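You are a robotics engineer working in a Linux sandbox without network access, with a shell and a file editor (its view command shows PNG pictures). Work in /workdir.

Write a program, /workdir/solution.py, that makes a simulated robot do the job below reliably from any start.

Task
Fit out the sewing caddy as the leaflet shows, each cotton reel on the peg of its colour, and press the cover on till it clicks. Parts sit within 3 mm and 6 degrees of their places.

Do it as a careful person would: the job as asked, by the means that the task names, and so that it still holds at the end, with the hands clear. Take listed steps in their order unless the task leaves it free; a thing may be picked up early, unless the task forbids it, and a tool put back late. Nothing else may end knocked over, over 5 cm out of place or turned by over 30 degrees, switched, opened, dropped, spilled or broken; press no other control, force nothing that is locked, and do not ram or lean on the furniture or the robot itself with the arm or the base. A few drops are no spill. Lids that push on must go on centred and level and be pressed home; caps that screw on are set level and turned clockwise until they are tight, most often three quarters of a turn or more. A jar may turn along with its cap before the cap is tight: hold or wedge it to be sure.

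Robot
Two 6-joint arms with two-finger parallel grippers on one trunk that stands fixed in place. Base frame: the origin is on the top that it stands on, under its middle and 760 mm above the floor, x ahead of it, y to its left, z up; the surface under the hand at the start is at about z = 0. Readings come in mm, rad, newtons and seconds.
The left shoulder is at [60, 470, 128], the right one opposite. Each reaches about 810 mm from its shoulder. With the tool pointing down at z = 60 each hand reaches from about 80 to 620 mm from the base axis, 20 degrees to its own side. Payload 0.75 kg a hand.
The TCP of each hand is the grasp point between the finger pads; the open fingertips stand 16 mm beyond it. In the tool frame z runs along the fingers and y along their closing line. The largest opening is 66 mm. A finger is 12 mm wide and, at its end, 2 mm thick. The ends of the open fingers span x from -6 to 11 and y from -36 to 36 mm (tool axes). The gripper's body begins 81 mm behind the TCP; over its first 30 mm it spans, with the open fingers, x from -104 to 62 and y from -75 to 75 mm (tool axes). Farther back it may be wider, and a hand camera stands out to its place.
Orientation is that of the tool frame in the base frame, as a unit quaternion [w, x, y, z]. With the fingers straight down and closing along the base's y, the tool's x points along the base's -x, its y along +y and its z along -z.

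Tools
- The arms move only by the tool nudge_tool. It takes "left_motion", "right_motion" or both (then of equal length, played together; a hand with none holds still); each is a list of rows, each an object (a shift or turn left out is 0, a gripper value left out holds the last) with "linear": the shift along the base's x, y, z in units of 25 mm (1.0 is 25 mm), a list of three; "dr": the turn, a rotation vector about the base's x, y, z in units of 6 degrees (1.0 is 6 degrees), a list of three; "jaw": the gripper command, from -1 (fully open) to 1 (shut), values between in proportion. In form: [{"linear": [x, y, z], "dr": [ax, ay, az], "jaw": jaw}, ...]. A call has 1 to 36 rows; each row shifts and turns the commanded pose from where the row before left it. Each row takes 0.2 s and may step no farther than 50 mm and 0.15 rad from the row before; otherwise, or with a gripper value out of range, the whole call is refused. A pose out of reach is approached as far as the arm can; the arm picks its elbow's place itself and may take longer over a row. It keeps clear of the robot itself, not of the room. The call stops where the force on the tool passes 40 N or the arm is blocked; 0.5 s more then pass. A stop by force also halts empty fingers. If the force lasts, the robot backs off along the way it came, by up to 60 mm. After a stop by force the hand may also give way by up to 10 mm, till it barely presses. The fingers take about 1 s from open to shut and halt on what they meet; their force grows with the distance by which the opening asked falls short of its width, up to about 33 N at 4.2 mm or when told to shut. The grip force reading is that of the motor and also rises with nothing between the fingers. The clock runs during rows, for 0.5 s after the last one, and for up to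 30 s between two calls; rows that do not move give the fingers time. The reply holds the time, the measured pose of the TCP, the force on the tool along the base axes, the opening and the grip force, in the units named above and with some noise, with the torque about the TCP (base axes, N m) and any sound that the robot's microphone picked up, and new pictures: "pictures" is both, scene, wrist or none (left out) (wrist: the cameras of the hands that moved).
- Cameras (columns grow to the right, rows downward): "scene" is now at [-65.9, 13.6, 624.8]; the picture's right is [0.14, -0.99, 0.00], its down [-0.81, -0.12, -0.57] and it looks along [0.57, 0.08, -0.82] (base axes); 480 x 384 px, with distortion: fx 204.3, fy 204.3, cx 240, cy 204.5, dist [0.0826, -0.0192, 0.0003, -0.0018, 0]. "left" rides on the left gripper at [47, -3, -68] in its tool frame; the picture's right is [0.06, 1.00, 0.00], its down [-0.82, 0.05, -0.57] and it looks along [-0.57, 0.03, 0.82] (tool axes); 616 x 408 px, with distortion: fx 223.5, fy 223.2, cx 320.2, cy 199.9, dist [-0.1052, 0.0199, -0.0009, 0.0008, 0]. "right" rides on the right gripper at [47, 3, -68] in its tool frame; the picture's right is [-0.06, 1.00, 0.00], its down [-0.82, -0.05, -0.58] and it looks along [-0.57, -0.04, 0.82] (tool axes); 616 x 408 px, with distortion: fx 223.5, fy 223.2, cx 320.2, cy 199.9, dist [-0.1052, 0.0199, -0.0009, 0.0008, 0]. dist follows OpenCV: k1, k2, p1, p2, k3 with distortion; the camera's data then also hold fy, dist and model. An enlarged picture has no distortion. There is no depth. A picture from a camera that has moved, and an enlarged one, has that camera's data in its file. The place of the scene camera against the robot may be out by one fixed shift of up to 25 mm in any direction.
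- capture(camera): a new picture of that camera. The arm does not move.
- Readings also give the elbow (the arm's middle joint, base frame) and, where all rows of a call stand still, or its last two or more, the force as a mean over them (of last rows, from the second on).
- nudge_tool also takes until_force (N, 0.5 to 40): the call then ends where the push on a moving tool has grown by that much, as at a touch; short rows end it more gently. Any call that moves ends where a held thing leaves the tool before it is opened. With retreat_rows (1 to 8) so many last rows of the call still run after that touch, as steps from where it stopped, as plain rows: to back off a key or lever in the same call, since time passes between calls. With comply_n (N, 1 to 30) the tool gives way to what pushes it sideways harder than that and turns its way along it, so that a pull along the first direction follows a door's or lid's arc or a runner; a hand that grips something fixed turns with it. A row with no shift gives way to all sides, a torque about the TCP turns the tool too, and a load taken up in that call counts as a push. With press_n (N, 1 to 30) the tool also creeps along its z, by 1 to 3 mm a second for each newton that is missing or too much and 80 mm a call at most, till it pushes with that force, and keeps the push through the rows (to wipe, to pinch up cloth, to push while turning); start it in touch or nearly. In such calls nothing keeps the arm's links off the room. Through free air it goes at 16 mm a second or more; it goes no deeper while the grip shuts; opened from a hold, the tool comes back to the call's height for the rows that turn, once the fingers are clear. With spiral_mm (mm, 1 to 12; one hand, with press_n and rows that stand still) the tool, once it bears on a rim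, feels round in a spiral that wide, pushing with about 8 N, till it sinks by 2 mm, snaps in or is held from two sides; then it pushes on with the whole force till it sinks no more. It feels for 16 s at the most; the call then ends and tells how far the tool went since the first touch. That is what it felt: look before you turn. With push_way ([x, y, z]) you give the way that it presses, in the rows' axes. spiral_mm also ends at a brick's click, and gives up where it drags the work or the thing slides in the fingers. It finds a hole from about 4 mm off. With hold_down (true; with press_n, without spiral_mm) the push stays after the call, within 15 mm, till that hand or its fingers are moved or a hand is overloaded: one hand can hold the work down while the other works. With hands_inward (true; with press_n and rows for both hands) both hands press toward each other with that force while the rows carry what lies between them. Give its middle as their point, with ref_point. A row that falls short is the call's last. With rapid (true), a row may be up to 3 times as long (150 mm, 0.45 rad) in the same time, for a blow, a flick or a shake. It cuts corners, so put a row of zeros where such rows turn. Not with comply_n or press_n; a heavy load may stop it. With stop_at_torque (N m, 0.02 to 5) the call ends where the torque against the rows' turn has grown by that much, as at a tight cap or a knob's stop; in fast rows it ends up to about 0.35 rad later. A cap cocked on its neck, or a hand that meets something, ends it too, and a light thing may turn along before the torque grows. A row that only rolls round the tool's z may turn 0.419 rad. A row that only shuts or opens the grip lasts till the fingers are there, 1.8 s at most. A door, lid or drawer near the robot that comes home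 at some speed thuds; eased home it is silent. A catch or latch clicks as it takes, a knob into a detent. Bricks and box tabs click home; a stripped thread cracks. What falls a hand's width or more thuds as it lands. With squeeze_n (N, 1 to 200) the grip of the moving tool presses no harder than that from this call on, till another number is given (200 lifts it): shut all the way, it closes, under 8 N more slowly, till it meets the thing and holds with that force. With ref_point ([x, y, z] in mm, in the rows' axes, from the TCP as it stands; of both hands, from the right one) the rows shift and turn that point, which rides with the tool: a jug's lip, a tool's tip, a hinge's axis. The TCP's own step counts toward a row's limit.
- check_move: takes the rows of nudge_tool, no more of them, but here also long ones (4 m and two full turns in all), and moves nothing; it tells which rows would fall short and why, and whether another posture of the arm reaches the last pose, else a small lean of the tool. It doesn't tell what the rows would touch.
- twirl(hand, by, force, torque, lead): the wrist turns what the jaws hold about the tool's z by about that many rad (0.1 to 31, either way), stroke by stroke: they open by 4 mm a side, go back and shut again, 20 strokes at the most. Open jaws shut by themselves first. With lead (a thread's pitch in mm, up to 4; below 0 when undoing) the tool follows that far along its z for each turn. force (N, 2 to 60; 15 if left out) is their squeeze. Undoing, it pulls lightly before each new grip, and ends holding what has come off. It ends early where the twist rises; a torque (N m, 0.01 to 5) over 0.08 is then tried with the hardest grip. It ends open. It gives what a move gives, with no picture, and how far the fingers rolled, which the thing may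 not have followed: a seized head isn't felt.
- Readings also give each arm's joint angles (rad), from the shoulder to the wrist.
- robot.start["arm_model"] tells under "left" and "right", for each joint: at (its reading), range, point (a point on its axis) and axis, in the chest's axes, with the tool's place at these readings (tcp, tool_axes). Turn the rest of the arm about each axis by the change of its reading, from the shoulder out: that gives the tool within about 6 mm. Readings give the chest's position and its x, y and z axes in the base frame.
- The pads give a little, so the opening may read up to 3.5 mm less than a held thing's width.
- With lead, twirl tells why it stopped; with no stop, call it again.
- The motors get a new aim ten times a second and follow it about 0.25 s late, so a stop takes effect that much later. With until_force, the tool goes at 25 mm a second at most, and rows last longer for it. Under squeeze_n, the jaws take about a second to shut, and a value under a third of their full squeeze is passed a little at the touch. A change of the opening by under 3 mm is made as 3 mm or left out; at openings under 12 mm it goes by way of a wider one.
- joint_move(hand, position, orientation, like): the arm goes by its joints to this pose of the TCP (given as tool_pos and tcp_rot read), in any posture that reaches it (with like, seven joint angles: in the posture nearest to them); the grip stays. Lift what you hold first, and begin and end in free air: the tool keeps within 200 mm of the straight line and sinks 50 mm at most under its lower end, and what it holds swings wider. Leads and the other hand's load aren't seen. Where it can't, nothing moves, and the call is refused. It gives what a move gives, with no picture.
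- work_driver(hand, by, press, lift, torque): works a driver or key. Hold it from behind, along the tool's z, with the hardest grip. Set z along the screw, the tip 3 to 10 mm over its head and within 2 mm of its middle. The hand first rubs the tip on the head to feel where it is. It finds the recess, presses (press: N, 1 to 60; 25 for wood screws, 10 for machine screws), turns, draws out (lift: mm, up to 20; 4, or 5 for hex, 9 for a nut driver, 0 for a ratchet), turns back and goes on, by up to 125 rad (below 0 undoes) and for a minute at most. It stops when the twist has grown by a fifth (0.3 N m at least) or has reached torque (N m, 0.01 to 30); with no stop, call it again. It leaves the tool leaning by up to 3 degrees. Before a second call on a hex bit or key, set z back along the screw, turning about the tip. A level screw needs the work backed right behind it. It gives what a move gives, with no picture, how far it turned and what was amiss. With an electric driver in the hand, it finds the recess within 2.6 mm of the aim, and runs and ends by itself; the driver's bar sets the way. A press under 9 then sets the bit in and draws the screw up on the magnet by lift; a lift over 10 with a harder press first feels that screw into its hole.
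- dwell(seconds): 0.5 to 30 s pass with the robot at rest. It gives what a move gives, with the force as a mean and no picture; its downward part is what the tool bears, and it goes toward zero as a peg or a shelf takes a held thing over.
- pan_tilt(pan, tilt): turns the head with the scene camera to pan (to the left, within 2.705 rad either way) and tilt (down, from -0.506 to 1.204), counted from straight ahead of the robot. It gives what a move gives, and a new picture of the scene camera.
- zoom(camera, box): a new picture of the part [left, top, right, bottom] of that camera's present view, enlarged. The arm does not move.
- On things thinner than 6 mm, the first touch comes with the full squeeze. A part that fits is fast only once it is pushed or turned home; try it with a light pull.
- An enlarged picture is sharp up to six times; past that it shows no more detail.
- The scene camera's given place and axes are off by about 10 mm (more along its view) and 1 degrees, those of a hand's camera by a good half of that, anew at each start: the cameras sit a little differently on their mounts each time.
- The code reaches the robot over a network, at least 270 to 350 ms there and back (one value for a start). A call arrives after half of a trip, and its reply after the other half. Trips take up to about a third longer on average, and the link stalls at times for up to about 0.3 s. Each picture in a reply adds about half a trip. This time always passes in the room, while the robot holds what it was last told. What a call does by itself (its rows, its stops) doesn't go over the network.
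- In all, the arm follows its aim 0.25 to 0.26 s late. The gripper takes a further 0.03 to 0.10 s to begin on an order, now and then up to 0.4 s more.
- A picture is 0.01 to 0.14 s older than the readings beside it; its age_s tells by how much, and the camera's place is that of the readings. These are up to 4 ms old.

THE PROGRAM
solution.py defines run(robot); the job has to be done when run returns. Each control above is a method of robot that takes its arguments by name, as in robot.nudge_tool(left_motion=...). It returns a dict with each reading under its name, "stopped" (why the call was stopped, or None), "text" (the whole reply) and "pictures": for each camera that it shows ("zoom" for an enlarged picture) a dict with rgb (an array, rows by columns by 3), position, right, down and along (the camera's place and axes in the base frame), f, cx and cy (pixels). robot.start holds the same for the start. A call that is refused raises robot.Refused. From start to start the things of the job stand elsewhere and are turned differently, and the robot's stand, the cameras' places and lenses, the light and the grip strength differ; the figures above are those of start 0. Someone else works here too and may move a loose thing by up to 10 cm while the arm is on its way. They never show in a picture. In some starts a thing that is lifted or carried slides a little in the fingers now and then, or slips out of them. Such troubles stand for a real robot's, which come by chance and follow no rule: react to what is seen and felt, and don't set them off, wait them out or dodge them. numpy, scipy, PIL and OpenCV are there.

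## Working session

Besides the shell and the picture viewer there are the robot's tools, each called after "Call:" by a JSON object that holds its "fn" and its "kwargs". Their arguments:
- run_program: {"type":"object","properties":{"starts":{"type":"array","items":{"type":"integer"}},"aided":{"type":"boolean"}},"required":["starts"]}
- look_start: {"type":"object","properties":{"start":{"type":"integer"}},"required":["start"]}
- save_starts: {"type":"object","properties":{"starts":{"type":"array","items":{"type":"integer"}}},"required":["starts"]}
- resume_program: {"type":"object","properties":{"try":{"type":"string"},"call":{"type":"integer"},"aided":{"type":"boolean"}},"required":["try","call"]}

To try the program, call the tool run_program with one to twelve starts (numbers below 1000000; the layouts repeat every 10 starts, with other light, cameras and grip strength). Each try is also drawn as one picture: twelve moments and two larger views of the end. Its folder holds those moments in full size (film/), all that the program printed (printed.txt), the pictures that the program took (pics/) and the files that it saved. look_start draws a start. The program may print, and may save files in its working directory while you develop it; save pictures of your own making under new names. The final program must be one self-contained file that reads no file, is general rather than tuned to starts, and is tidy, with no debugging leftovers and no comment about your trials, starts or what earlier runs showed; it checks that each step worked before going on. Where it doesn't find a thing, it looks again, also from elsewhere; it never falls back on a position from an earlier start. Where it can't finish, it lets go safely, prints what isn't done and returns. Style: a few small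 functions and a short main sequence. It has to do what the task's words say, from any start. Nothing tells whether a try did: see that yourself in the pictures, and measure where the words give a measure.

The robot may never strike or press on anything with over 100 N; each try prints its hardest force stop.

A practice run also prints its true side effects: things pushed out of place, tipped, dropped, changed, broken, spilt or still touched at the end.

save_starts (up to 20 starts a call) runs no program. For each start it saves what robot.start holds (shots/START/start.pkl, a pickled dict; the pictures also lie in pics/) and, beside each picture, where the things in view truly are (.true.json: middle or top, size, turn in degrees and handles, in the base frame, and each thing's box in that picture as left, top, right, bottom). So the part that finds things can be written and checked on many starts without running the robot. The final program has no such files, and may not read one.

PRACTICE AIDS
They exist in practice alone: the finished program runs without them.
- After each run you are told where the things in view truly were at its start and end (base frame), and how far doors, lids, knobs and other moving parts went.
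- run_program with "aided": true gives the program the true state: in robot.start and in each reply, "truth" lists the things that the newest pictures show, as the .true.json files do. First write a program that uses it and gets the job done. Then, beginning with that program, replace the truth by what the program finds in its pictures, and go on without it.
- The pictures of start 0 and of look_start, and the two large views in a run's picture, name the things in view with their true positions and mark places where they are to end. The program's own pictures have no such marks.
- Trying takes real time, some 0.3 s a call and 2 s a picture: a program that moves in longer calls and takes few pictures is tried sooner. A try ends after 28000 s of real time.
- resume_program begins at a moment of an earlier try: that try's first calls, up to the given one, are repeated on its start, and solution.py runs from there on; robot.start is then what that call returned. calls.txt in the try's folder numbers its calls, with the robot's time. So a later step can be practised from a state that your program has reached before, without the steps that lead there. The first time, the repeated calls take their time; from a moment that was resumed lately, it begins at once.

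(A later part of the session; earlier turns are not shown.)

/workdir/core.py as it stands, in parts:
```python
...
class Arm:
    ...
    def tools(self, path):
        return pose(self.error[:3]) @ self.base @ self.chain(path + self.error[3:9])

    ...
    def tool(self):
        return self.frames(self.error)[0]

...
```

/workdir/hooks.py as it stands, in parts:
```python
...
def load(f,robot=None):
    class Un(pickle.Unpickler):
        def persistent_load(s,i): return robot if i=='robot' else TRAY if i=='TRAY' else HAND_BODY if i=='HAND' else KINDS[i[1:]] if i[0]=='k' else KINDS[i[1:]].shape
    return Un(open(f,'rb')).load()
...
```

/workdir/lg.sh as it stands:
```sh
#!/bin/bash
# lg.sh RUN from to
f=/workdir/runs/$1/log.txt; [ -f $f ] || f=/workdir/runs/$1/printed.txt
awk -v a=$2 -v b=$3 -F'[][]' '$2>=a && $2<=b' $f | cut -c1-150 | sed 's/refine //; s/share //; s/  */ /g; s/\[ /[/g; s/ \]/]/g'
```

View /workdir/runs/025_start31/film.png

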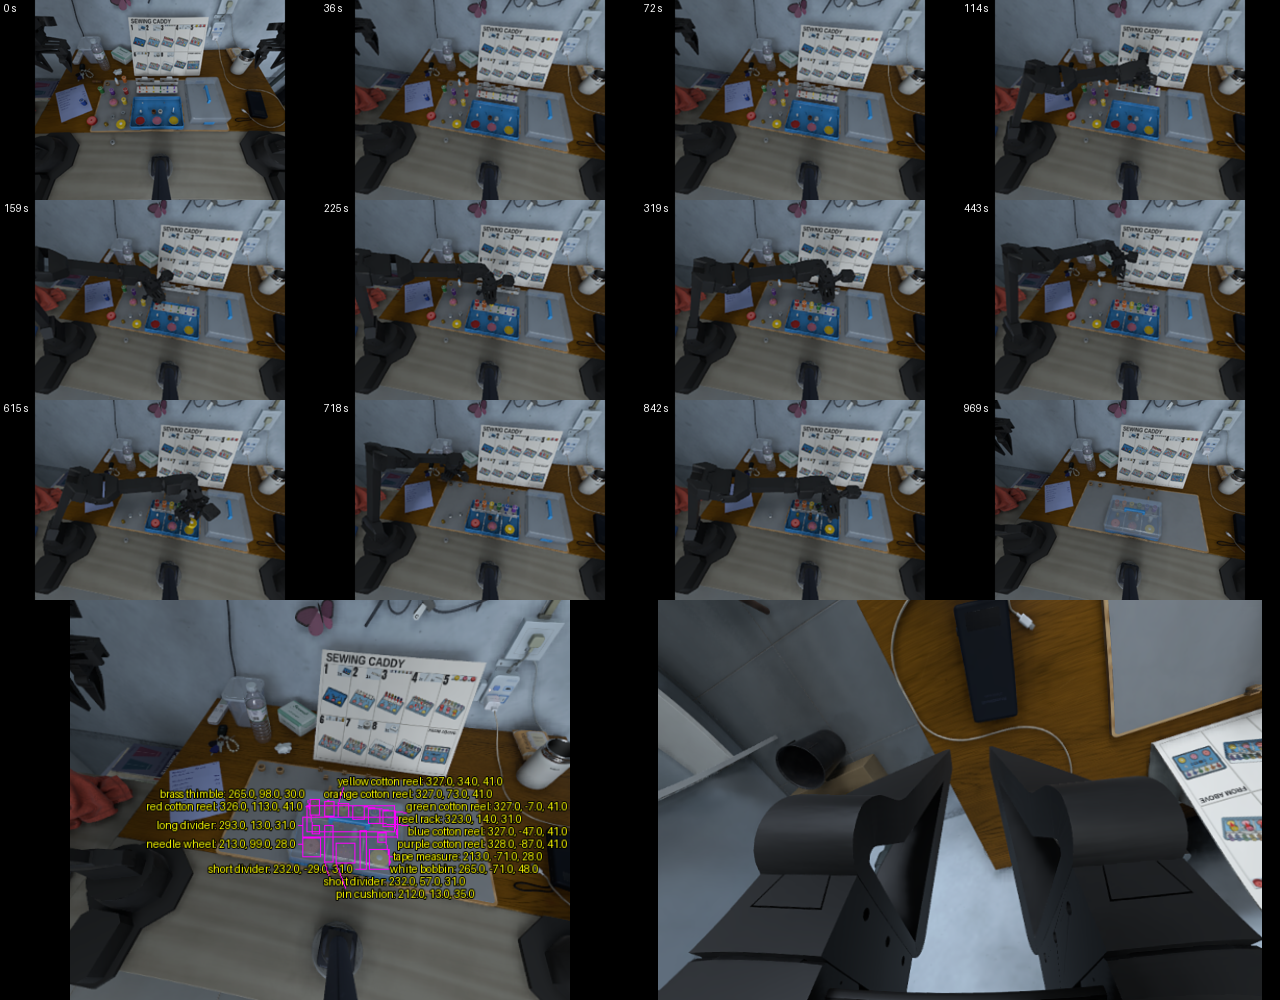

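```bash
cd /workdir; export OMP_NUM_THREADS=1 OPENBLAS_NUM_THREADS=1; git init -q . 2>/dev/null; printf 'runs\nshots\npics\nv\n__pycache__\nstart0\n' > .gitignore; git add -A >/dev/null; git -c user.name=a -c user.email=a@b commit -qm "whole job works" ; ./lg.sh 025_start30 598 652 | cut -c1-260; grep STOPPED runs/025_start30/log.txt; cat > t36.py <<'E'
from hooks import *
M=load('runs/025_start30/moves.pkl'); bench,_=load('runs/025_start30/state_19_584.pkl')
for m in M:
    if 598<=m['n']<612: a=bench.arms[m['side']=='right']; print(m['n'],m['side'],len(m['path']),a.tools(m['q0'][None])[0,:3,3],'->',a.tools(m['path'][-1:])[0,:3,3],'got',a.tools(m['q'][None])[0,:3,3],m['force'])
print([a.tool[:3,3] for a in bench.arms])
E
python t36.py; python -c "
import cv2
a=cv2.imread('runs/025_start30/survey_0063.jpg'); print(a.shape); cv2.imwrite('v/a.png',cv2.resize(a,None,fx=.6,fy=.6,interpolation=cv2.INTER_AREA))"
```

```text
[598] survey missing ['cover'] found []
[600] survey missing ['cover'] found []
[603] survey missing [] found [('cover', 70, -255, 52, 0)]
[603] plan r0.1 0/15>90/15 at [69.6 -255.2 51.9] tilt 0
[607] STOPPED nudge_tool stopped in row 10 (right hand): the arm was blocked (hand on the other arm); the commanded pose is now the measured one
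[607] RETRY the arm was stopped on its way
[648] survey missing [] found [('cover', 69, -257, 50, 0)]
[648] == step 19 cover t=1010
[648] plan r0.1 0/15>90/15 at [68.5 -256.9 50.4] tilt 0
[652] plan r0.1 0/15>90/15 at [68.5 -256.9 50.4] tilt 0
[607] STOPPED nudge_tool stopped in row 10 (right hand): the arm was blocked (hand on the other arm); the commanded pose is now the measured one
599 left 10 [112.7  63.4 141.1] -> [-121.9  -52.7  169.7] got [ 94.1  48.2 141.2] [0.7, -0.9, -1.9]
601 left 22 [ 94.1  49.1 141.6] -> [  5.8 534.8 297.7] got [ 96.2  49.9 141.8] [0.3, -1.1, -1.6]
602 right 13 [   7.1 -561.6  300. ] -> [ 127.5 -231.8  187.1] got [ 125.6 -230.9  186.8] [-5.3, -3.6, -2.7]
604 left 22 [ 96.2  49.9 141.8] -> [  5.8 534.8 297.7] got [ 96.7  50.1 141.7] [1.0, -1.5, -2.5]
605 right 11 [ 125.4 -230.6  187. ] -> [  0.    0.  172.1] got [  82.3 -103.1  178.5] [-4.6, -11.8, -2.7]
607 right 6 [  82.4 -103.4  178.7] -> [  0.3   0.1 126.8] got [ 125.8 -128.4  131.5] [6.0, 4.5, 2.7]
608 left 4 [ 96.7  50.1 141.7] -> [ 89.   59.1 171.6] got [ 93.2  54.4 133.9] [-1.9, 1.2, -1.5]
610 left 21 [ 95.3  52.  133.4] -> [  5.8 534.8 297.7] got [  1.8 532.3 295.1] [-0.6, -0.6, 0.4]
611 right 4 [ 125.8 -128.4  131.5] -> [ 125.9 -128.4  166.5] got [ 125.1 -130.8  164.4] [-1.1, -1.2, -1.2]
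[array([  2.2, -85. ,  91. ]), array([   7.1, -561.6,  300. ])]
(1314, 2213, 3)bash: git: command not found
bash: git: command not found
```

View /workdir/v/a.png

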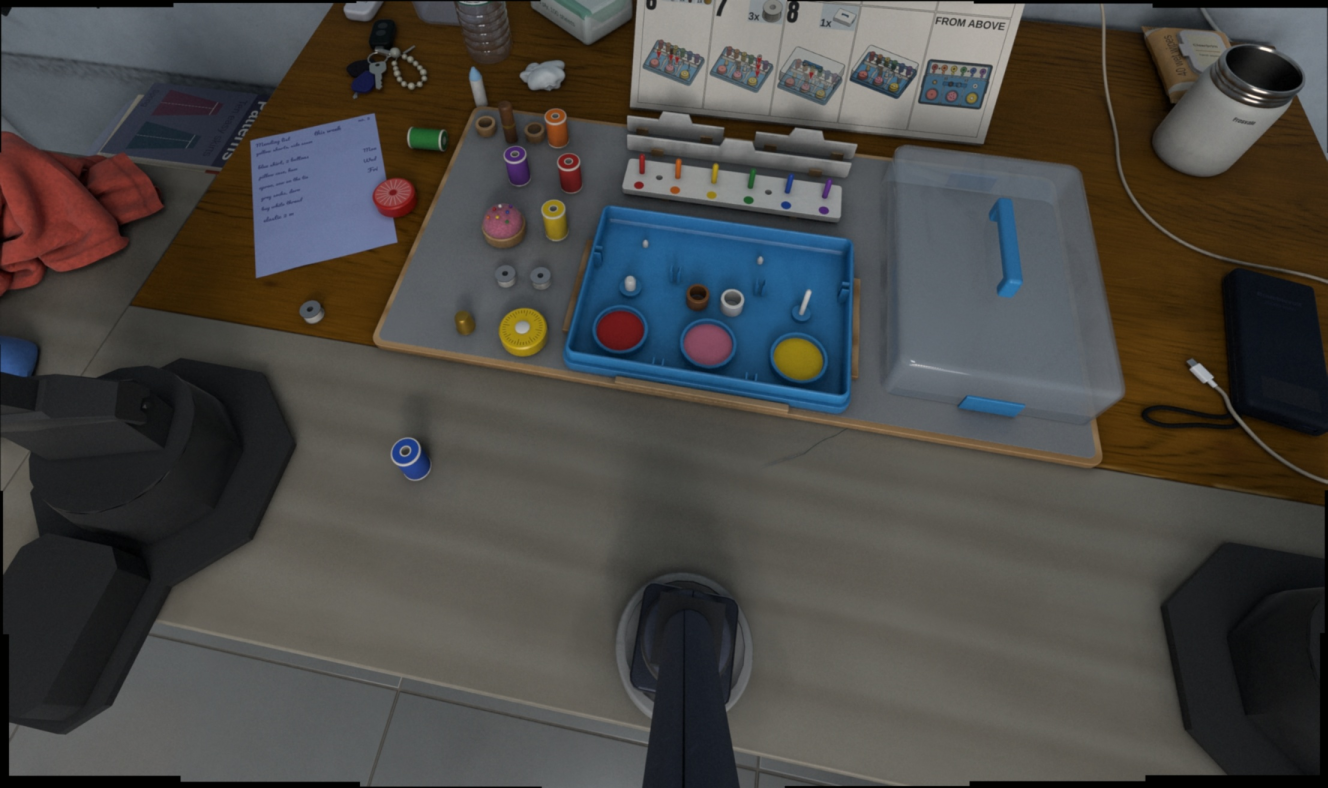

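```bash
cd /workdir; ls; wc -l src/*.py; cat build.sh; cat solution.py
```

```text
__pycache__
ba.py
ba1.py
ba2.py
ba3.py
ba4.py
build.sh
core.py
dev.py
ed.py
hooks.py
kin.py
lg.sh
mont.py
old.py
old2.py
ov.py
pics
rect.py
runs
shots
sm.py
solution.py
src
start0
t1.py
t10.py
t11.py
t12.py
t13.py
t14.py
t15.py
t16.py
t17.py
t18.py
t19.py
t2.py
t20.py
t21.py
t22.py
t23.py
t24.py
t25.py
t26.py
t27.py
t28.py
t29.py
t3.py
t30.py
t31.py
t32.py
t33.py
t34.py
t35.py
t36.py
t4.py
t5.py
t6.py
t7.py
t8.py
t9.py
tools.py
v
vis.py
   74 src/00_head.py
   97 src/10_shape.py
  129 src/20_things.py
  198 src/30_vision.py
  173 src/35_find.py
  285 src/40_arm.py
   78 src/50_setup.py
  116 src/55_plan.py
  114 src/60_bench.py
  197 src/70_handle.py
   51 src/90_main.py
 1512 total
#!/bin/bash
# builds core.py (everything but dev hooks) and solution.py
cd /workdir; cat src/[0-9]*.py > core.py
import sys; sys.path.insert(0,'/workdir')
import hooks
def run(robot): hooks.main(robot)
```

```bash
cd /workdir; cat src/00_head.py src/10_shape.py src/20_things.py
```

```text
"""Fit out the sewing caddy as its leaflet shows and press the cover on.

Every thing is known by its shape and colours, and is placed in the pictures by fitting the
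edges of that shape. The caddy is the common reference: the scene camera and both arms are
calibrated on it, and a held part is steered home by looking at part and caddy together.
Units are mm, rad and N. Poses are 4 x 4 matrices in the caddy's frame: its origin lies on
the desk under the middle of the tray, and its x runs from the wells to the reels.
"""
import itertools
from collections import namedtuple

import cv2
import numpy as np
from scipy.spatial.transform import Rotation

X, Y, Z = np.eye(3)
DEG = np.pi / 180


# ---------------------------------------------------------------- poses

def pose(place=(0, 0, 0), turn=(0, 0, 0)):
    """The pose with this origin and this rotation vector."""
    T = np.eye(4)
    T[:3, :3], T[:3, 3] = cv2.Rodrigues(np.array(turn, float))[0], place
    return T


def poses(places, turns):
    """An array of poses from their origins and a Rotation that holds as many turns."""
    T = np.tile(np.eye(4), (len(turns), 1, 1))
    T[:, :3, :3], T[:, :3, 3] = turns.as_matrix(), places
    return T


def aim(place, heading, lean):
    """The tool pose whose fingers point down, but for a lean toward the heading."""
    return pose(place, heading * Z) @ pose(turn=(np.pi - lean) * Y)


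def inverse(T):
    return np.linalg.inv(T)


def apply(T, points):
    return np.asarray(points, float) @ T[:3, :3].T + T[:3, 3]


def unit(v):
    return v / (np.linalg.norm(v, axis=-1, keepdims=True) + 1e-12)


def moved(T, step):
    """T shifted by step[:3] and turned about its own origin by step[3:], both in fixed axes."""
    out = pose(turn=step[3:]) @ T
    out[:3, 3] = T[:3, 3] + step[:3]
    return out


def raised(T, height):
    return pose(height * Z) @ T


def gap(A, B):
    """The step that moves pose A to pose B."""
    turn = Rotation.from_matrix(B[:3, :3] @ A[:3, :3].T).as_rotvec()
    return np.r_[B[:3, 3] - A[:3, 3], turn]


def spread(*sigmas):
    """Covariance of a pose from three spreads in mm and three in degrees."""
    return np.diag((np.array(sigmas, float) * [1, 1, 1, DEG, DEG, DEG]) ** 2)


# ---------------------------------------------------------------- shapes

# Hue, hue tolerance, least and most saturation. Where two faces meet, the earlier colour
# names the edge. 'light' is brighter than what lies beside it and 'dark' darker; 'grey' and
# 'any' take whatever edge there is; 'none' only hides what lies behind it, 'clear' not even that.
COLOURS = {
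    'red': (1, 9, .56, 2), 'orange': (24, 7, .64, 2), 'yellow': (51, 6, .62, 2),
    'green': (131, 18, .38, 2), 'blue': (223, 8, .52, 2), 'purple': (269, 14, .4, 2),
    'pink': (337, 11, .26, .58), 'rose': (0, 10, .16, .66), 'brass': (45, 6, .48, .86),
    'gold': (39, 8, .5, .9), 'brown': (24, 6.5, .36, .78), 'wood': (33, 8, .28, .58), 'sky': (207, 12, .2, .55),
    'tray': (207, 11, .45, 2), 'dark': (0, 999, -1, 2), 'white': (0, 999, -1, .24),
    'light': (0, 999, -1, .24), 'grey': (0, 999, -1, .27), 'any': (0, 999, -1, 2),
    'none': (0, -999, -1, 2), 'clear': (0, -999, -1, 2)}
NAMES = list(COLOURS)
RANGES = np.array(list(COLOURS.values()), np.float32)
DARK, WHITE, LIGHT, GREY, ANY, NONE, GLASS = range(len(NAMES) - 7, len(NAMES))


def loft(rings, colours):
    """Coloured quads between closed rings that run anticlockwise, listed from the top down."""
    rings = np.array(rings, float)
    ahead = np.roll(rings, -1, axis=1)
    quads = np.stack([rings[:-1], rings[1:], ahead[1:], ahead[:-1]], axis=2)
    return [(q, NAMES.index(c)) for band, c in zip(quads, colours.split()) for q in band]


def lathe(profile, colours, at=(0, 0), sides=24):
    """A round body from its (radius, height) profile."""
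    a = np.arange(sides) * 2 * np.pi / sides
    ring = np.c_[np.cos(a), np.sin(a), 0 * a] * (1 + 2.5 / sides ** 2)
    return loft([ring * r + [*at, z] for r, z in profile], colours)


def oblong(half_x, half_y, corner, z, at=(0, 0)):
    """A ring in the form of a rectangle with round corners."""
    points = []
    for k, (sx, sy) in enumerate(((1, 1), (-1, 1), (-1, -1), (1, -1))):
        a = (k + np.linspace(0, 1, 4)) * np.pi / 2
        middle = np.array([sx * (half_x - corner), sy * (half_y - corner)])
        arc = middle + corner * np.c_[np.cos(a), np.sin(a)]
        side = -2 * middle * ((1, 0), (0, 1))[k % 2]
        points += [*arc, *(arc[-1] + side * t for t in np.arange(1, 6) / 6)]
    return np.c_[np.array(points) + at, np.full(len(points), z)]


def block(half_x, half_y, corner, low, high, colours, at=(0, 0)):
    """A closed block; the colours are those of its top, sides and bottom."""
    return loft([oblong(s * half_x, s * half_y, s * corner, z, at)
                 for s, z in ((0, high), (1, high), (1, low), (0, low))], colours)


class Shape:
    """A coloured surface, with sample points along its edges and spots on its faces."""

    def __init__(self, faces, spacing=3.0, origin=(0, 0, 0)):
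        self.quads = np.array([q for q, _ in faces]) - origin
        self.colour = np.array([c for _, c in faces] + [NONE])
        self.centre = self.quads.mean(axis=1)
        cross = np.cross(self.quads[:, 2] - self.quads[:, 0], self.quads[:, 3] - self.quads[:, 1])
        self.normal = unit(cross)
        corners = [[tuple(p) for p in q] for q in self.quads.round(3).tolist()]
        owner = {(a, b): i for i, q in enumerate(corners)
                 for a, b in zip(q, q[1:] + q[:1]) if a != b}
        rows = []
        for (a, b), i in owner.items():
            j = owner.get((b, a), -1)
            a, b = np.array(a), np.array(b)
            if self.colour[i] >= NONE:
                continue
            convex = j < 0 or (self.centre[j] - a) @ self.normal[i] < -1e-3
            if convex or self.colour[i] < self.colour[j] or self.normal[i] @ self.normal[j] < .8:
                n = int(np.linalg.norm(b - a) / spacing) + 1
                rows += [(*(a + (b - a) * (k + .5) / n), *unit(b - a), i, j, convex)
                         for k in range(n)]
        rows = np.array(rows).reshape(-1, 9)
        self.point, self.tangent = rows[:, :3], rows[:, 3:6]
        self.face, self.other, self.convex = rows[:, 6:].astype(int).T
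        area = np.linalg.norm(cross, axis=1) * (self.colour[:-1] < ANY)
        random = np.random.default_rng(0)
        self.spot_face = random.choice(len(area), 600, p=area / area.sum())
        u, v = random.random((2, 600, 1))
        a, b, c, d = self.quads[self.spot_face].transpose(1, 0, 2)
        self.spot = (a + u * (b - a)) * (1 - v) + (d + u * (c - d)) * v

    def facing(self, eye):
        return (((eye - self.centre) * self.normal).sum(axis=1) > 0) & (self.colour[:-1] != GLASS)

    def edges(self, eye, creases=False):
        """Points, tangents and colours of the outlines, colour borders and creases seen from eye."""
        front = np.r_[self.facing(eye), False]
        mine, others = self.colour[self.face], self.colour[self.other]
        sharp = (self.normal[self.face] * self.normal[self.other]).sum(axis=1) < .8
        crease = creases & sharp & (mine == others) & (self.face < self.other) & front[self.other]
        seen = front[self.face] & (crease | np.where(front[self.other], mine < others, self.convex > 0))
        return self.point[seen], self.tangent[seen], np.where(crease, ANY, mine)[seen]


# ---------------------------------------------------------------- the things of the job

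RAINBOW = ('red', 'orange', 'yellow', 'green', 'blue', 'purple')
PEGS = {c: (4.1, 100 - 40 * i) for i, c in enumerate(RAINBOW)}
WELLS = {'red': (-50, 85), 'pink': (-50, 0), 'yellow': (-50, -85)}
CUPS = {'brown': (0, 17), 'white': (0, -17)}
POST, SPINDLE, PINS = (2, 85), (2, -85), ((59.6, 80), (59.6, -40))


def tray_faces():
    """The tray about its middle, with heights counted from the desk."""
    walls = ((0, 0, 0, 13), (87.5, 127.5, 5.5, 13), (87.5, 127.5, 5.5, 34), (90.1, 130, 8, 34),
             (90.1, 130, 8, 20.8), (93.8, 134, 11.4, 20.8), (93.8, 134, 11.4, 11.3))
    faces = loft([oblong(*wall) for wall in walls], 'tray ' * 6)
    for colour, at in WELLS.items():
        faces += lathe([(0, 19), (22.9, 19), (23.8, 19), (23.8, 23.7), (26.4, 23.7), (26.4, 13)],
                       f'{colour} none none any none', at, 32)
    for colour, at in CUPS.items():
        faces += lathe([(0, 13), (8.1, 13), (8.1, 28.8), (11.2, 28.8), (11.2, 13)],
                       f'none none {colour} {colour}', at)
    for at, tip, radius, top, pad in ((POST, 3.5, 5.5, 33, 11), (SPINDLE, 1.2, 2.5, 59, 9)):
        faces += lathe([(0, top), (tip, top), (radius, top - 2.6), (radius, 18.9), (pad, 18.9), (pad, 13)],
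                       'white white white any none', at)
    for at in PINS:
        faces += lathe([(0, 21.1), (1.3, 21.1), (2.55, 18.6), (2.55, 13)], 'white ' * 3, at, 12)
    return faces


def rack_faces():
    faces = block(22.85, 117.8, 3.8, 0, 7.9, 'light light none')
    for colour, (x, y) in PEGS.items():
        faces += lathe([(0, 35.5), (1.6, 35.5), (3, 33), (3, 7.9)], f'{colour} ' * 3, (x, y), 16)
        faces += lathe([(0, 8), (5.45, 8)], colour, (-15.3, y), 16)
    for _, y in PINS:
        faces += lathe([(0, 8), (3.6, 8)], 'dark', (0, y), 12)
    return faces


def divider_faces(half):
    along = np.linspace(20, half - 3, half // 25)
    side = [*((y, 0) for y in along), (half, 3), (half, 22), *((y, 22) for y in along[::-1]), (15, 35)]
    outline = np.array(side + [(-y, z) for y, z in side[::-1]])
    core = np.c_[outline[:, 0] * .9, np.full(len(outline), 11)]
    return loft([np.insert(ring, 0, x, axis=1) for x, ring in ((1.5, core), (1.5, outline), (-1.5, outline), (-1.5, core))],
                'grey ' * 3)


def cover_faces():
    faces = block(94, 134, 11, 0, 62.6, 'clear clear clear') + block(6.6, 49.5, 2, 75.2, 83.2, 'tray ' * 3)
    for side in (1, -1):
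        faces += block(25, 1, .4, 0, 23.6, 'tray ' * 3, (0, 135.5 * side))
    return faces


def reel_faces(colour):
    half = [(0, 34), (3.5, 34), (3.5, 40), (4.95, 40), (11.25, 40), (12.5, 40), (12.5, 37.55), (12.1, 37.55)]
    colours = f'none none white {colour} white white none'.split()
    return lathe(half + [(r, 40 - z) for r, z in half[::-1]], ' '.join([*colours, colour, *colours[::-1]]))


def disc_faces(colour, top, colours):
    return lathe(top + [(21.5, 16.1), (23, 14.5), (23, 1), (22, 0), (0, 0)], colours + f' {colour}' * 5, sides=32)


def cushion_faces():
    dome = [(21.1 * np.sin(a) ** .87, 14.3 + 17.4 * np.cos(a) ** .87) for a in np.linspace(0, 1.57, 7)]
    return lathe(dome + [(23, 13.6), (23, 1), (22, 0), (0, 0)], 'pink ' * 6 + 'wood ' * 4, sides=32)


CHALK = lathe([(0, 58), (2, 58), (7.5, 44), (7.5, 2.8), (5.5, 0), (0, 0)], 'sky sky white white white')
CASE = lathe([(0, 56), (5.8, 56), (7.5, 54), (7.5, 30.1), (7.5, 25.9), (7.5, 2), (5.8, 0), (0, 0)],
             'brown brown brown gold brown brown brown')
THIMBLE = lathe([(0, 22), (6.02, 22), (7.82, 18.85), (9, 3.5), (9.6, 2), (9.1, 0), (0, 0)], 'brass ' * 5 + 'any')
BOBBIN = lathe([(0, 12), (3, 12), (10.3, 12), (10.3, 10.9), (9.4, 10.9), (9.4, 1.1), (10.3, 1.1),
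                (10.3, 0), (3, 0), (0, 0)], 'dark grey grey none grey none grey grey dark')


class Kind:
    """A kind of part. Its origin is its middle; heights are given from its foot."""

    def __init__(self, name, faces, width, grip, mark, turns=24, foot=0, tips=(0,)):
        corners = np.array([quad for quad, _ in faces]).reshape(-1, 3)
        self.half = abs(corners).max(axis=0) * [1, 1, .5]
        self.name, self.width, self.foot, self.round = name, width, foot, turns > 2
        self.shape = Shape(faces, 2.5 if self.round else 4, self.half[2] * Z)
        self.heading = np.pi / 2 * (turns == 2)
        self.outline = len(self.shape.edges(np.array([400., 0, 400]))[0])
        self.grip = np.array(grip) - self.half[2] * Z
        self.mark = (NAMES.index(mark[0]), mark[1], (mark[2] - self.half[2]) * Z)
        self.turns = np.array([pose(turn=2 * np.pi * k / turns * Z) for k in range(turns)])
        self.ends = [pose(turn=tip * DEG * Y) for tip in tips]

    def seat(self, at, foot, turn=0):
        return pose((*at, foot + self.half[2]), turn * Z)

    def depth(self, T):
        """How far its lowest point lies under its middle in pose T."""
        return -(self.shape.quads @ T[2, :3]).min()


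TRAY = Shape(tray_faces(), 5)
RACK = Kind('reel rack', rack_faces(), 46, (4.1, 0, 22), ('light', 23, 7.9), turns=1, foot=17.4)
REELS = {c: Kind(f'{c} reel', reel_faces(c), 25, (0, 0, 26), (c, 12, 20), tips=(0, 180)) for c in RAINBOW}
SHORT = Kind('short divider', divider_faces(57), 3, (0, 0, 27), ('grey', 1.5, 22), turns=2, foot=9.4, tips=(0, 6, -6))
LONG = Kind('long divider', divider_faces(126), 3, (0, 0, 27), ('grey', 1.5, 22), turns=2, foot=9.4)
WHEEL = Kind('needle wheel', disc_faces('red', [(0, 16.3), (4, 16.3), (20, 16.3)], 'red rose'), 46, (0, 0, 11), ('rose', 18, 16))
CUSHION = Kind('pin cushion', cushion_faces(), 46, (0, 0, 11), ('pink', 18, 22))
TAPE = Kind('tape measure', disc_faces('yellow', [(0, 17.1), (7, 17.1), (7, 16.1)], 'white white'), 46, (0, 0, 11), ('yellow', 20, 10))
PENCIL = Kind('chalk pencil', CHALK, 15, (0, 0, 37), ('sky', 5, 49))
NEEDLES = Kind('needle case', CASE, 15, (0, 0, 38), ('brown', 8, 28), tips=(0, 180))
THIMBLE = Kind('thimble', THIMBLE, 17, (0, 0, 11), ('brass', 8, 11))
BOBBIN = Kind('bobbin', BOBBIN, 20, (0, 0, 7), ('grey', 9, 6), tips=(0, 180))
COVER = Kind('cover', cover_faces(), 13.2, (0, 0, 76), ('tray', 6.6, 83.2), turns=2, foot=9.4)

# A step of the leaflet: the part, where it belongs, and how far it goes into or onto its holder.
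Step = namedtuple('Step', 'kind seat depth')
RACK_SEAT = RACK.seat((59.6, 0), 13)
LEAFLET = [
    Step(RACK, RACK_SEAT, 8.1),
    *(Step(REELS[c], REELS[c].seat((59.6 + x, y), 21), 27.6) for c, (x, y) in PEGS.items()),
    *(Step(SHORT, SHORT.seat((-31, y), 13, np.pi / 2), 21) for y in (42.5, -42.5)),
    Step(LONG, LONG.seat((30.6, 0), 13), 21),
    *(Step(kind, kind.seat(WELLS[c], 19), 4.7) for kind, c in zip((WHEEL, CUSHION, TAPE), WELLS)),
    *(Step(kind, kind.seat(CUPS[c], 13), 15.8) for kind, c in ((PENCIL, 'white'), (NEEDLES, 'brown'))),
    Step(THIMBLE, THIMBLE.seat(POST, 19), 14),
    *(Step(BOBBIN, BOBBIN.seat(SPINDLE, foot), 59 - foot) for foot in (19, 31, 43)),
    Step(COVER, COVER.seat((0, 0), 22.6), 11.4)]
```

```bash
cd /workdir; cat src/30_vision.py
```

```text
# ---------------------------------------------------------------- seeing

Fit = namedtuple('Fit', 'pose share count info')


def likeness(rgb, colour):
    """How well pixels match a colour index (or an array of them), from 0 to 1."""
    hsv = cv2.cvtColor(rgb.reshape(-1, 1, 3), cv2.COLOR_RGB2HSV).reshape(rgb.shape)
    hue, width, low, high = np.moveaxis(RANGES[colour], -1, 0)
    margins = ((width - abs((hsv[..., 0] - hue + 180) % 360 - 180)) / 5,
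               (hsv[..., 1] - low) / .12, (high - hsv[..., 1]) / .12, (hsv[..., 2] - 15) / 12)
    return np.prod([np.clip(m + .5, 0, 1) for m in margins], axis=0)


def contrast(inside, outside, colour):
    """How well pairs of pixels match the two sides of an edge of a colour, from -1 to 1."""
    like = likeness(inside, colour)
    step = np.clip(6 * np.log((inside.sum(axis=-1) + 24) / (outside.sum(axis=-1) + 24)), -1, 1)
    plain = like - likeness(outside, colour)
    return np.select([colour == DARK, colour == WHITE, colour == LIGHT, colour >= GREY],
                     [-step, np.maximum(plain, like * step), like * step, like * abs(step) ** .5], plain)


class Shot:
    """A picture, the pose of its camera, and the things that may hide others in it."""

    def __init__(self, picture, camera, gains=np.ones(3)):
        self.rgb = cv2.GaussianBlur(np.float32(picture['rgb'] * gains), (0, 0), .7)
        self.size = np.array(self.rgb.shape[1::-1])
        self.f = np.array([picture['f'], picture.get('fy', picture['f'])])
        self.middle = np.array([picture['cx'], picture['cy']]) - .5
        self.dist = np.array(picture.get('dist', np.zeros(5)), float)
        self.camera, self.gains, self.blockers = camera, gains, []

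    @property
    def eye(self):
        return self.camera[:3, 3]

    def project(self, points):
        local = (points - self.eye) @ self.camera[:3, :3]
        ab = local[..., :2] / np.maximum(local[..., 2:], 1e-3)
        ab /= np.maximum(1, np.linalg.norm(ab, axis=-1, keepdims=True) / 2.2)
        a, b = ab[..., 0], ab[..., 1]
        k1, k2, p1, p2 = self.dist[:4]
        r2 = a * a + b * b
        k = 1 + k1 * r2 + k2 * r2 * r2 + 2 * p1 * b + 2 * p2 * a
        return self.middle + self.f * np.stack([a * k + p2 * r2, b * k + p1 * r2], axis=-1)

    def on_level(self, pixels, z):
        """The points at height z that show at these pixels."""
        ab = cv2.undistortPoints((pixels[:, None] - self.middle) / self.f, np.eye(3), self.dist)
        rays = np.c_[ab[:, 0], np.ones(len(ab))] @ self.camera[:3, :3].T
        return self.eye + rays * (z - self.eye[2]) / rays[:, 2:]

    def within(self, pixels, margin=3):
        return ((pixels > margin) & (pixels < self.size - 1 - margin)).all(axis=-1)

    def sample(self, pixels):
        return cv2.remap(self.rgb, pixels.astype(np.float32), None, cv2.INTER_LINEAR,
                         borderMode=cv2.BORDER_REPLICATE)

    def patch(self, point, half, scale):
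        """A small picture that looks right at a point, at scale px to the mm and half mm each way."""
        along, n = unit(point - self.eye), int(half * scale)
        right = unit(np.cross(self.camera[:3, 1], along))
        camera = self.camera.copy()
        camera[:3, :3] = np.c_[right, np.cross(along, right), along]
        steps = (np.arange(-2 * n, 2 * n) + .5) / (2 * scale)
        pixels = self.project(point + steps[:, None, None] * camera[:3, 1] + steps[:, None] * right)
        rgb = cv2.resize(self.sample(pixels), (2 * n, 2 * n), interpolation=cv2.INTER_AREA)
        patch = Shot({'rgb': rgb, 'f': scale * np.linalg.norm(point - self.eye), 'cx': n, 'cy': n}, camera)
        patch.blockers = self.blockers
        return patch

    def paint(self, things, window):
        """Draws things within a window of pixels: the face at each pixel, and those faces."""
        faces = []
        for shape, T in things:
            front = shape.facing(apply(inverse(T), self.eye))
            faces.append((apply(T, shape.quads[front]), shape.normal[front] @ T[:3, :3].T,
                          shape.colour[:-1][front]))
        quads, normals, colours = map(np.concatenate, zip(*faces))
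        depth, corners = (quads - self.eye) @ self.camera[:3, 2], self.project(quads)
        drawn = ((corners.max(axis=1) > window[0]) & (corners.min(axis=1) < window[1])).all(axis=1)
        drawn = np.flatnonzero(drawn & (depth.min(axis=1) > 1))
        canvas = np.full(self.rgb.shape[:2], -1, np.int32)
        corners = np.round(corners * 8).astype(np.int32)
        for i in drawn[np.argsort(-depth[drawn].max(axis=1))]:
            cv2.fillConvexPoly(canvas, corners[i], int(i), shift=3)
        return canvas, np.r_[quads[:, 0], [Z]], np.r_[normals, [0 * Z]], np.r_[colours, NONE]

    def index(self, pixels):
        return tuple(np.round(np.clip(pixels, 0, self.size - 1)).astype(int).T[::-1])

    def edges(self, shape, T, close=False):
        """The edges of a shape at pose T that stand out in this picture, in the shape's frame."""
        edges = shape.edges(apply(inverse(T), self.eye), close)
        points = apply(T, edges[0])
        pixels, _, out = self.frame(points, edges[1] @ T[:3, :3].T)
        seen = self.within(pixels)
        if seen.any():
            window = pixels[seen].min(axis=0) - 3, pixels[seen].max(axis=0) + 3
            canvas, corner, normal, colour = self.paint([(shape, T)] + self.blockers, window)
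            for side in (-2, 0, 2):
                face = canvas[self.index(pixels + side * out)]
                seen &= ((corner[face] - points) * normal[face]).sum(axis=1) < (3 if side else .8)
            seen &= (colour[face] != edges[2]) | (edges[2] >= DARK) | close
        return tuple(column[seen] for column in edges)

    def frame(self, points, tangents):
        """Pixels of edge points, and the picture's directions along and out of the edges."""
        pixels = self.project(points)
        along = unit(self.project(points + .1 * tangents) - pixels)
        return pixels, along, along[..., ::-1] * [-1, 1]

    def offsets(self, edges, T, reach, close=False):
        """How far out from each expected edge the real one lies (px), and if there is one."""
        points, tangents, colours = edges
        pixels, along, out = self.frame(apply(T, points), tangents @ T[:3, :3].T)
        steps = np.arange(-reach - 2, reach + 2.1, .5)
        line = pixels[:, None] + steps[:, None] * out[:, None]
        rgb = sum(self.sample(line + k * along[:, None]) for k in (-1.3, 0, 1.3)) / 3
        slope = np.linalg.norm(rgb[:, 6:-2] - rgb[:, 2:-6], axis=2)
        slope /= 2 * rgb.mean(axis=(1, 2))[:, None] + 20
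        score = slope * (contrast(rgb[:, :-8], rgb[:, 8:], colours[:, None]) + .6 * close)
        steps = steps[4:-4]
        before, peak, after = slope[:, :-2], slope[:, 1:-1], slope[:, 2:]
        score = (score * np.exp(-(steps / reach) ** 2))[:, 1:-1] * (peak >= before) * (peak > after)
        k = np.arange(len(points)), score.argmax(axis=1)
        fine = (before[k] - after[k]) / np.minimum(before[k] - 2 * peak[k] + after[k], -1e-9) / 4
        return steps[1 + k[1]] + np.clip(fine, -.25, .25), (score[k] > .04) & self.within(pixels), out

    def scores(self, shape, T, guesses, width):
        """How well the shape's coloured edges fit the picture at each of many poses like T."""
        points, tangents, colours = shape.edges(apply(inverse(T), self.eye))
        use = np.flatnonzero(colours != ANY)
        use, scores = use[::len(use) // 250 + 1], []
        for some in np.array_split(guesses, len(guesses) // 1000 + 1):
            turns = some[:, :3, :3].transpose(0, 2, 1)
            pixels, _, out = self.frame(points[use] @ turns + some[:, None, :3, 3], tangents[use] @ turns)
            score = contrast(self.sample(pixels - width * out), self.sample(pixels + width * out), colours[use])
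            scores.append((score * self.within(pixels)).mean(axis=1))
        return np.concatenate(scores)

    def matching(self, shape, T):
        """A mask of the pixels at which the shape should show, and how well their colours agree."""
        canvas, _, _, colours = self.paint([(shape, T)] + self.blockers, (0, self.size))
        mask = (canvas >= 0) & (canvas < shape.facing(apply(inverse(T), self.eye)).sum())
        if not mask.any():
            return mask, np.zeros(1)
        return mask, likeness(self.rgb[mask], np.minimum(colours[canvas[mask]], ANY))

    def agreement(self, shape, T):
        return self.matching(shape, T)[1].mean()

    def showing(self, shape, T):
        """A mask of the pixels that the shape explains."""
        mask, like = self.matching(shape, T)
        mask[mask] = like > .3
        return cv2.dilate(np.uint8(mask), np.ones((5, 5)))


def fit(shots, shape, prior, cov, start=None, reaches=(7, 5, 3, 2), close=False):
    """The pose at which the shape's edges best match the pictures, given a rough one."""
    T, stiff = prior if start is None else start, np.linalg.inv(cov)
    for n, reach in enumerate(reaches):
        if n in (0, len(reaches) - 2):
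            edges = [shot.edges(shape, T, close) for shot in shots]
        rows, errors, total = [np.zeros((0, 6))], [np.zeros(0)], 0
        for shot, seen in zip(shots, edges):
            if len(seen[0]):
                offset, found, out = shot.offsets(seen, T, reach, close)
                points = apply(T, seen[0][found])
                slope = np.stack([((shot.project(points + .01 * e) - shot.project(points))
                                   * out[found]).sum(axis=1) * 100 for e in (X, Y, Z)], axis=1)
                rows.append(np.c_[slope, np.cross(points - T[:3, 3], slope)])
                errors.append(offset[found])
                total += len(found)
        rows, errors, step = np.concatenate(rows), np.concatenate(errors), np.zeros(6)
        for scale in np.array([1, .5, .3, .3]) * reach:
            weight = 1 / (1 + ((errors - rows @ step) / scale) ** 2) ** 2
            info = rows.T @ (rows * weight[:, None])
            step = np.linalg.solve(info + stiff, rows.T @ (weight * errors) + stiff @ gap(T, prior))
        T = moved(T, step)
    count = int((abs(errors - rows @ step) < 1).sum())
    return Fit(T, count / max(total, 1), count, info)


def search(shot, shape, prior, cov, draws=1500, tries=4):
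    """As fit, where the rough pose may be too far off for its edges to be found from there."""
    steps = np.random.default_rng(0).multivariate_normal(np.zeros(6), cov, draws)
    guesses = poses(prior[:3, 3] + steps[:, :3],
                    Rotation.from_rotvec(steps[:, 3:]) * Rotation.from_matrix(prior[:3, :3]))
    starts = [prior, *guesses[np.argsort(-shot.scores(shape, prior, guesses, 4))[:tries]]]
    return max((fit([shot], shape, prior, cov, start, (10, 7, 5, 3, 2)) for start in starts),
               key=lambda found: found.count * found.share)
```

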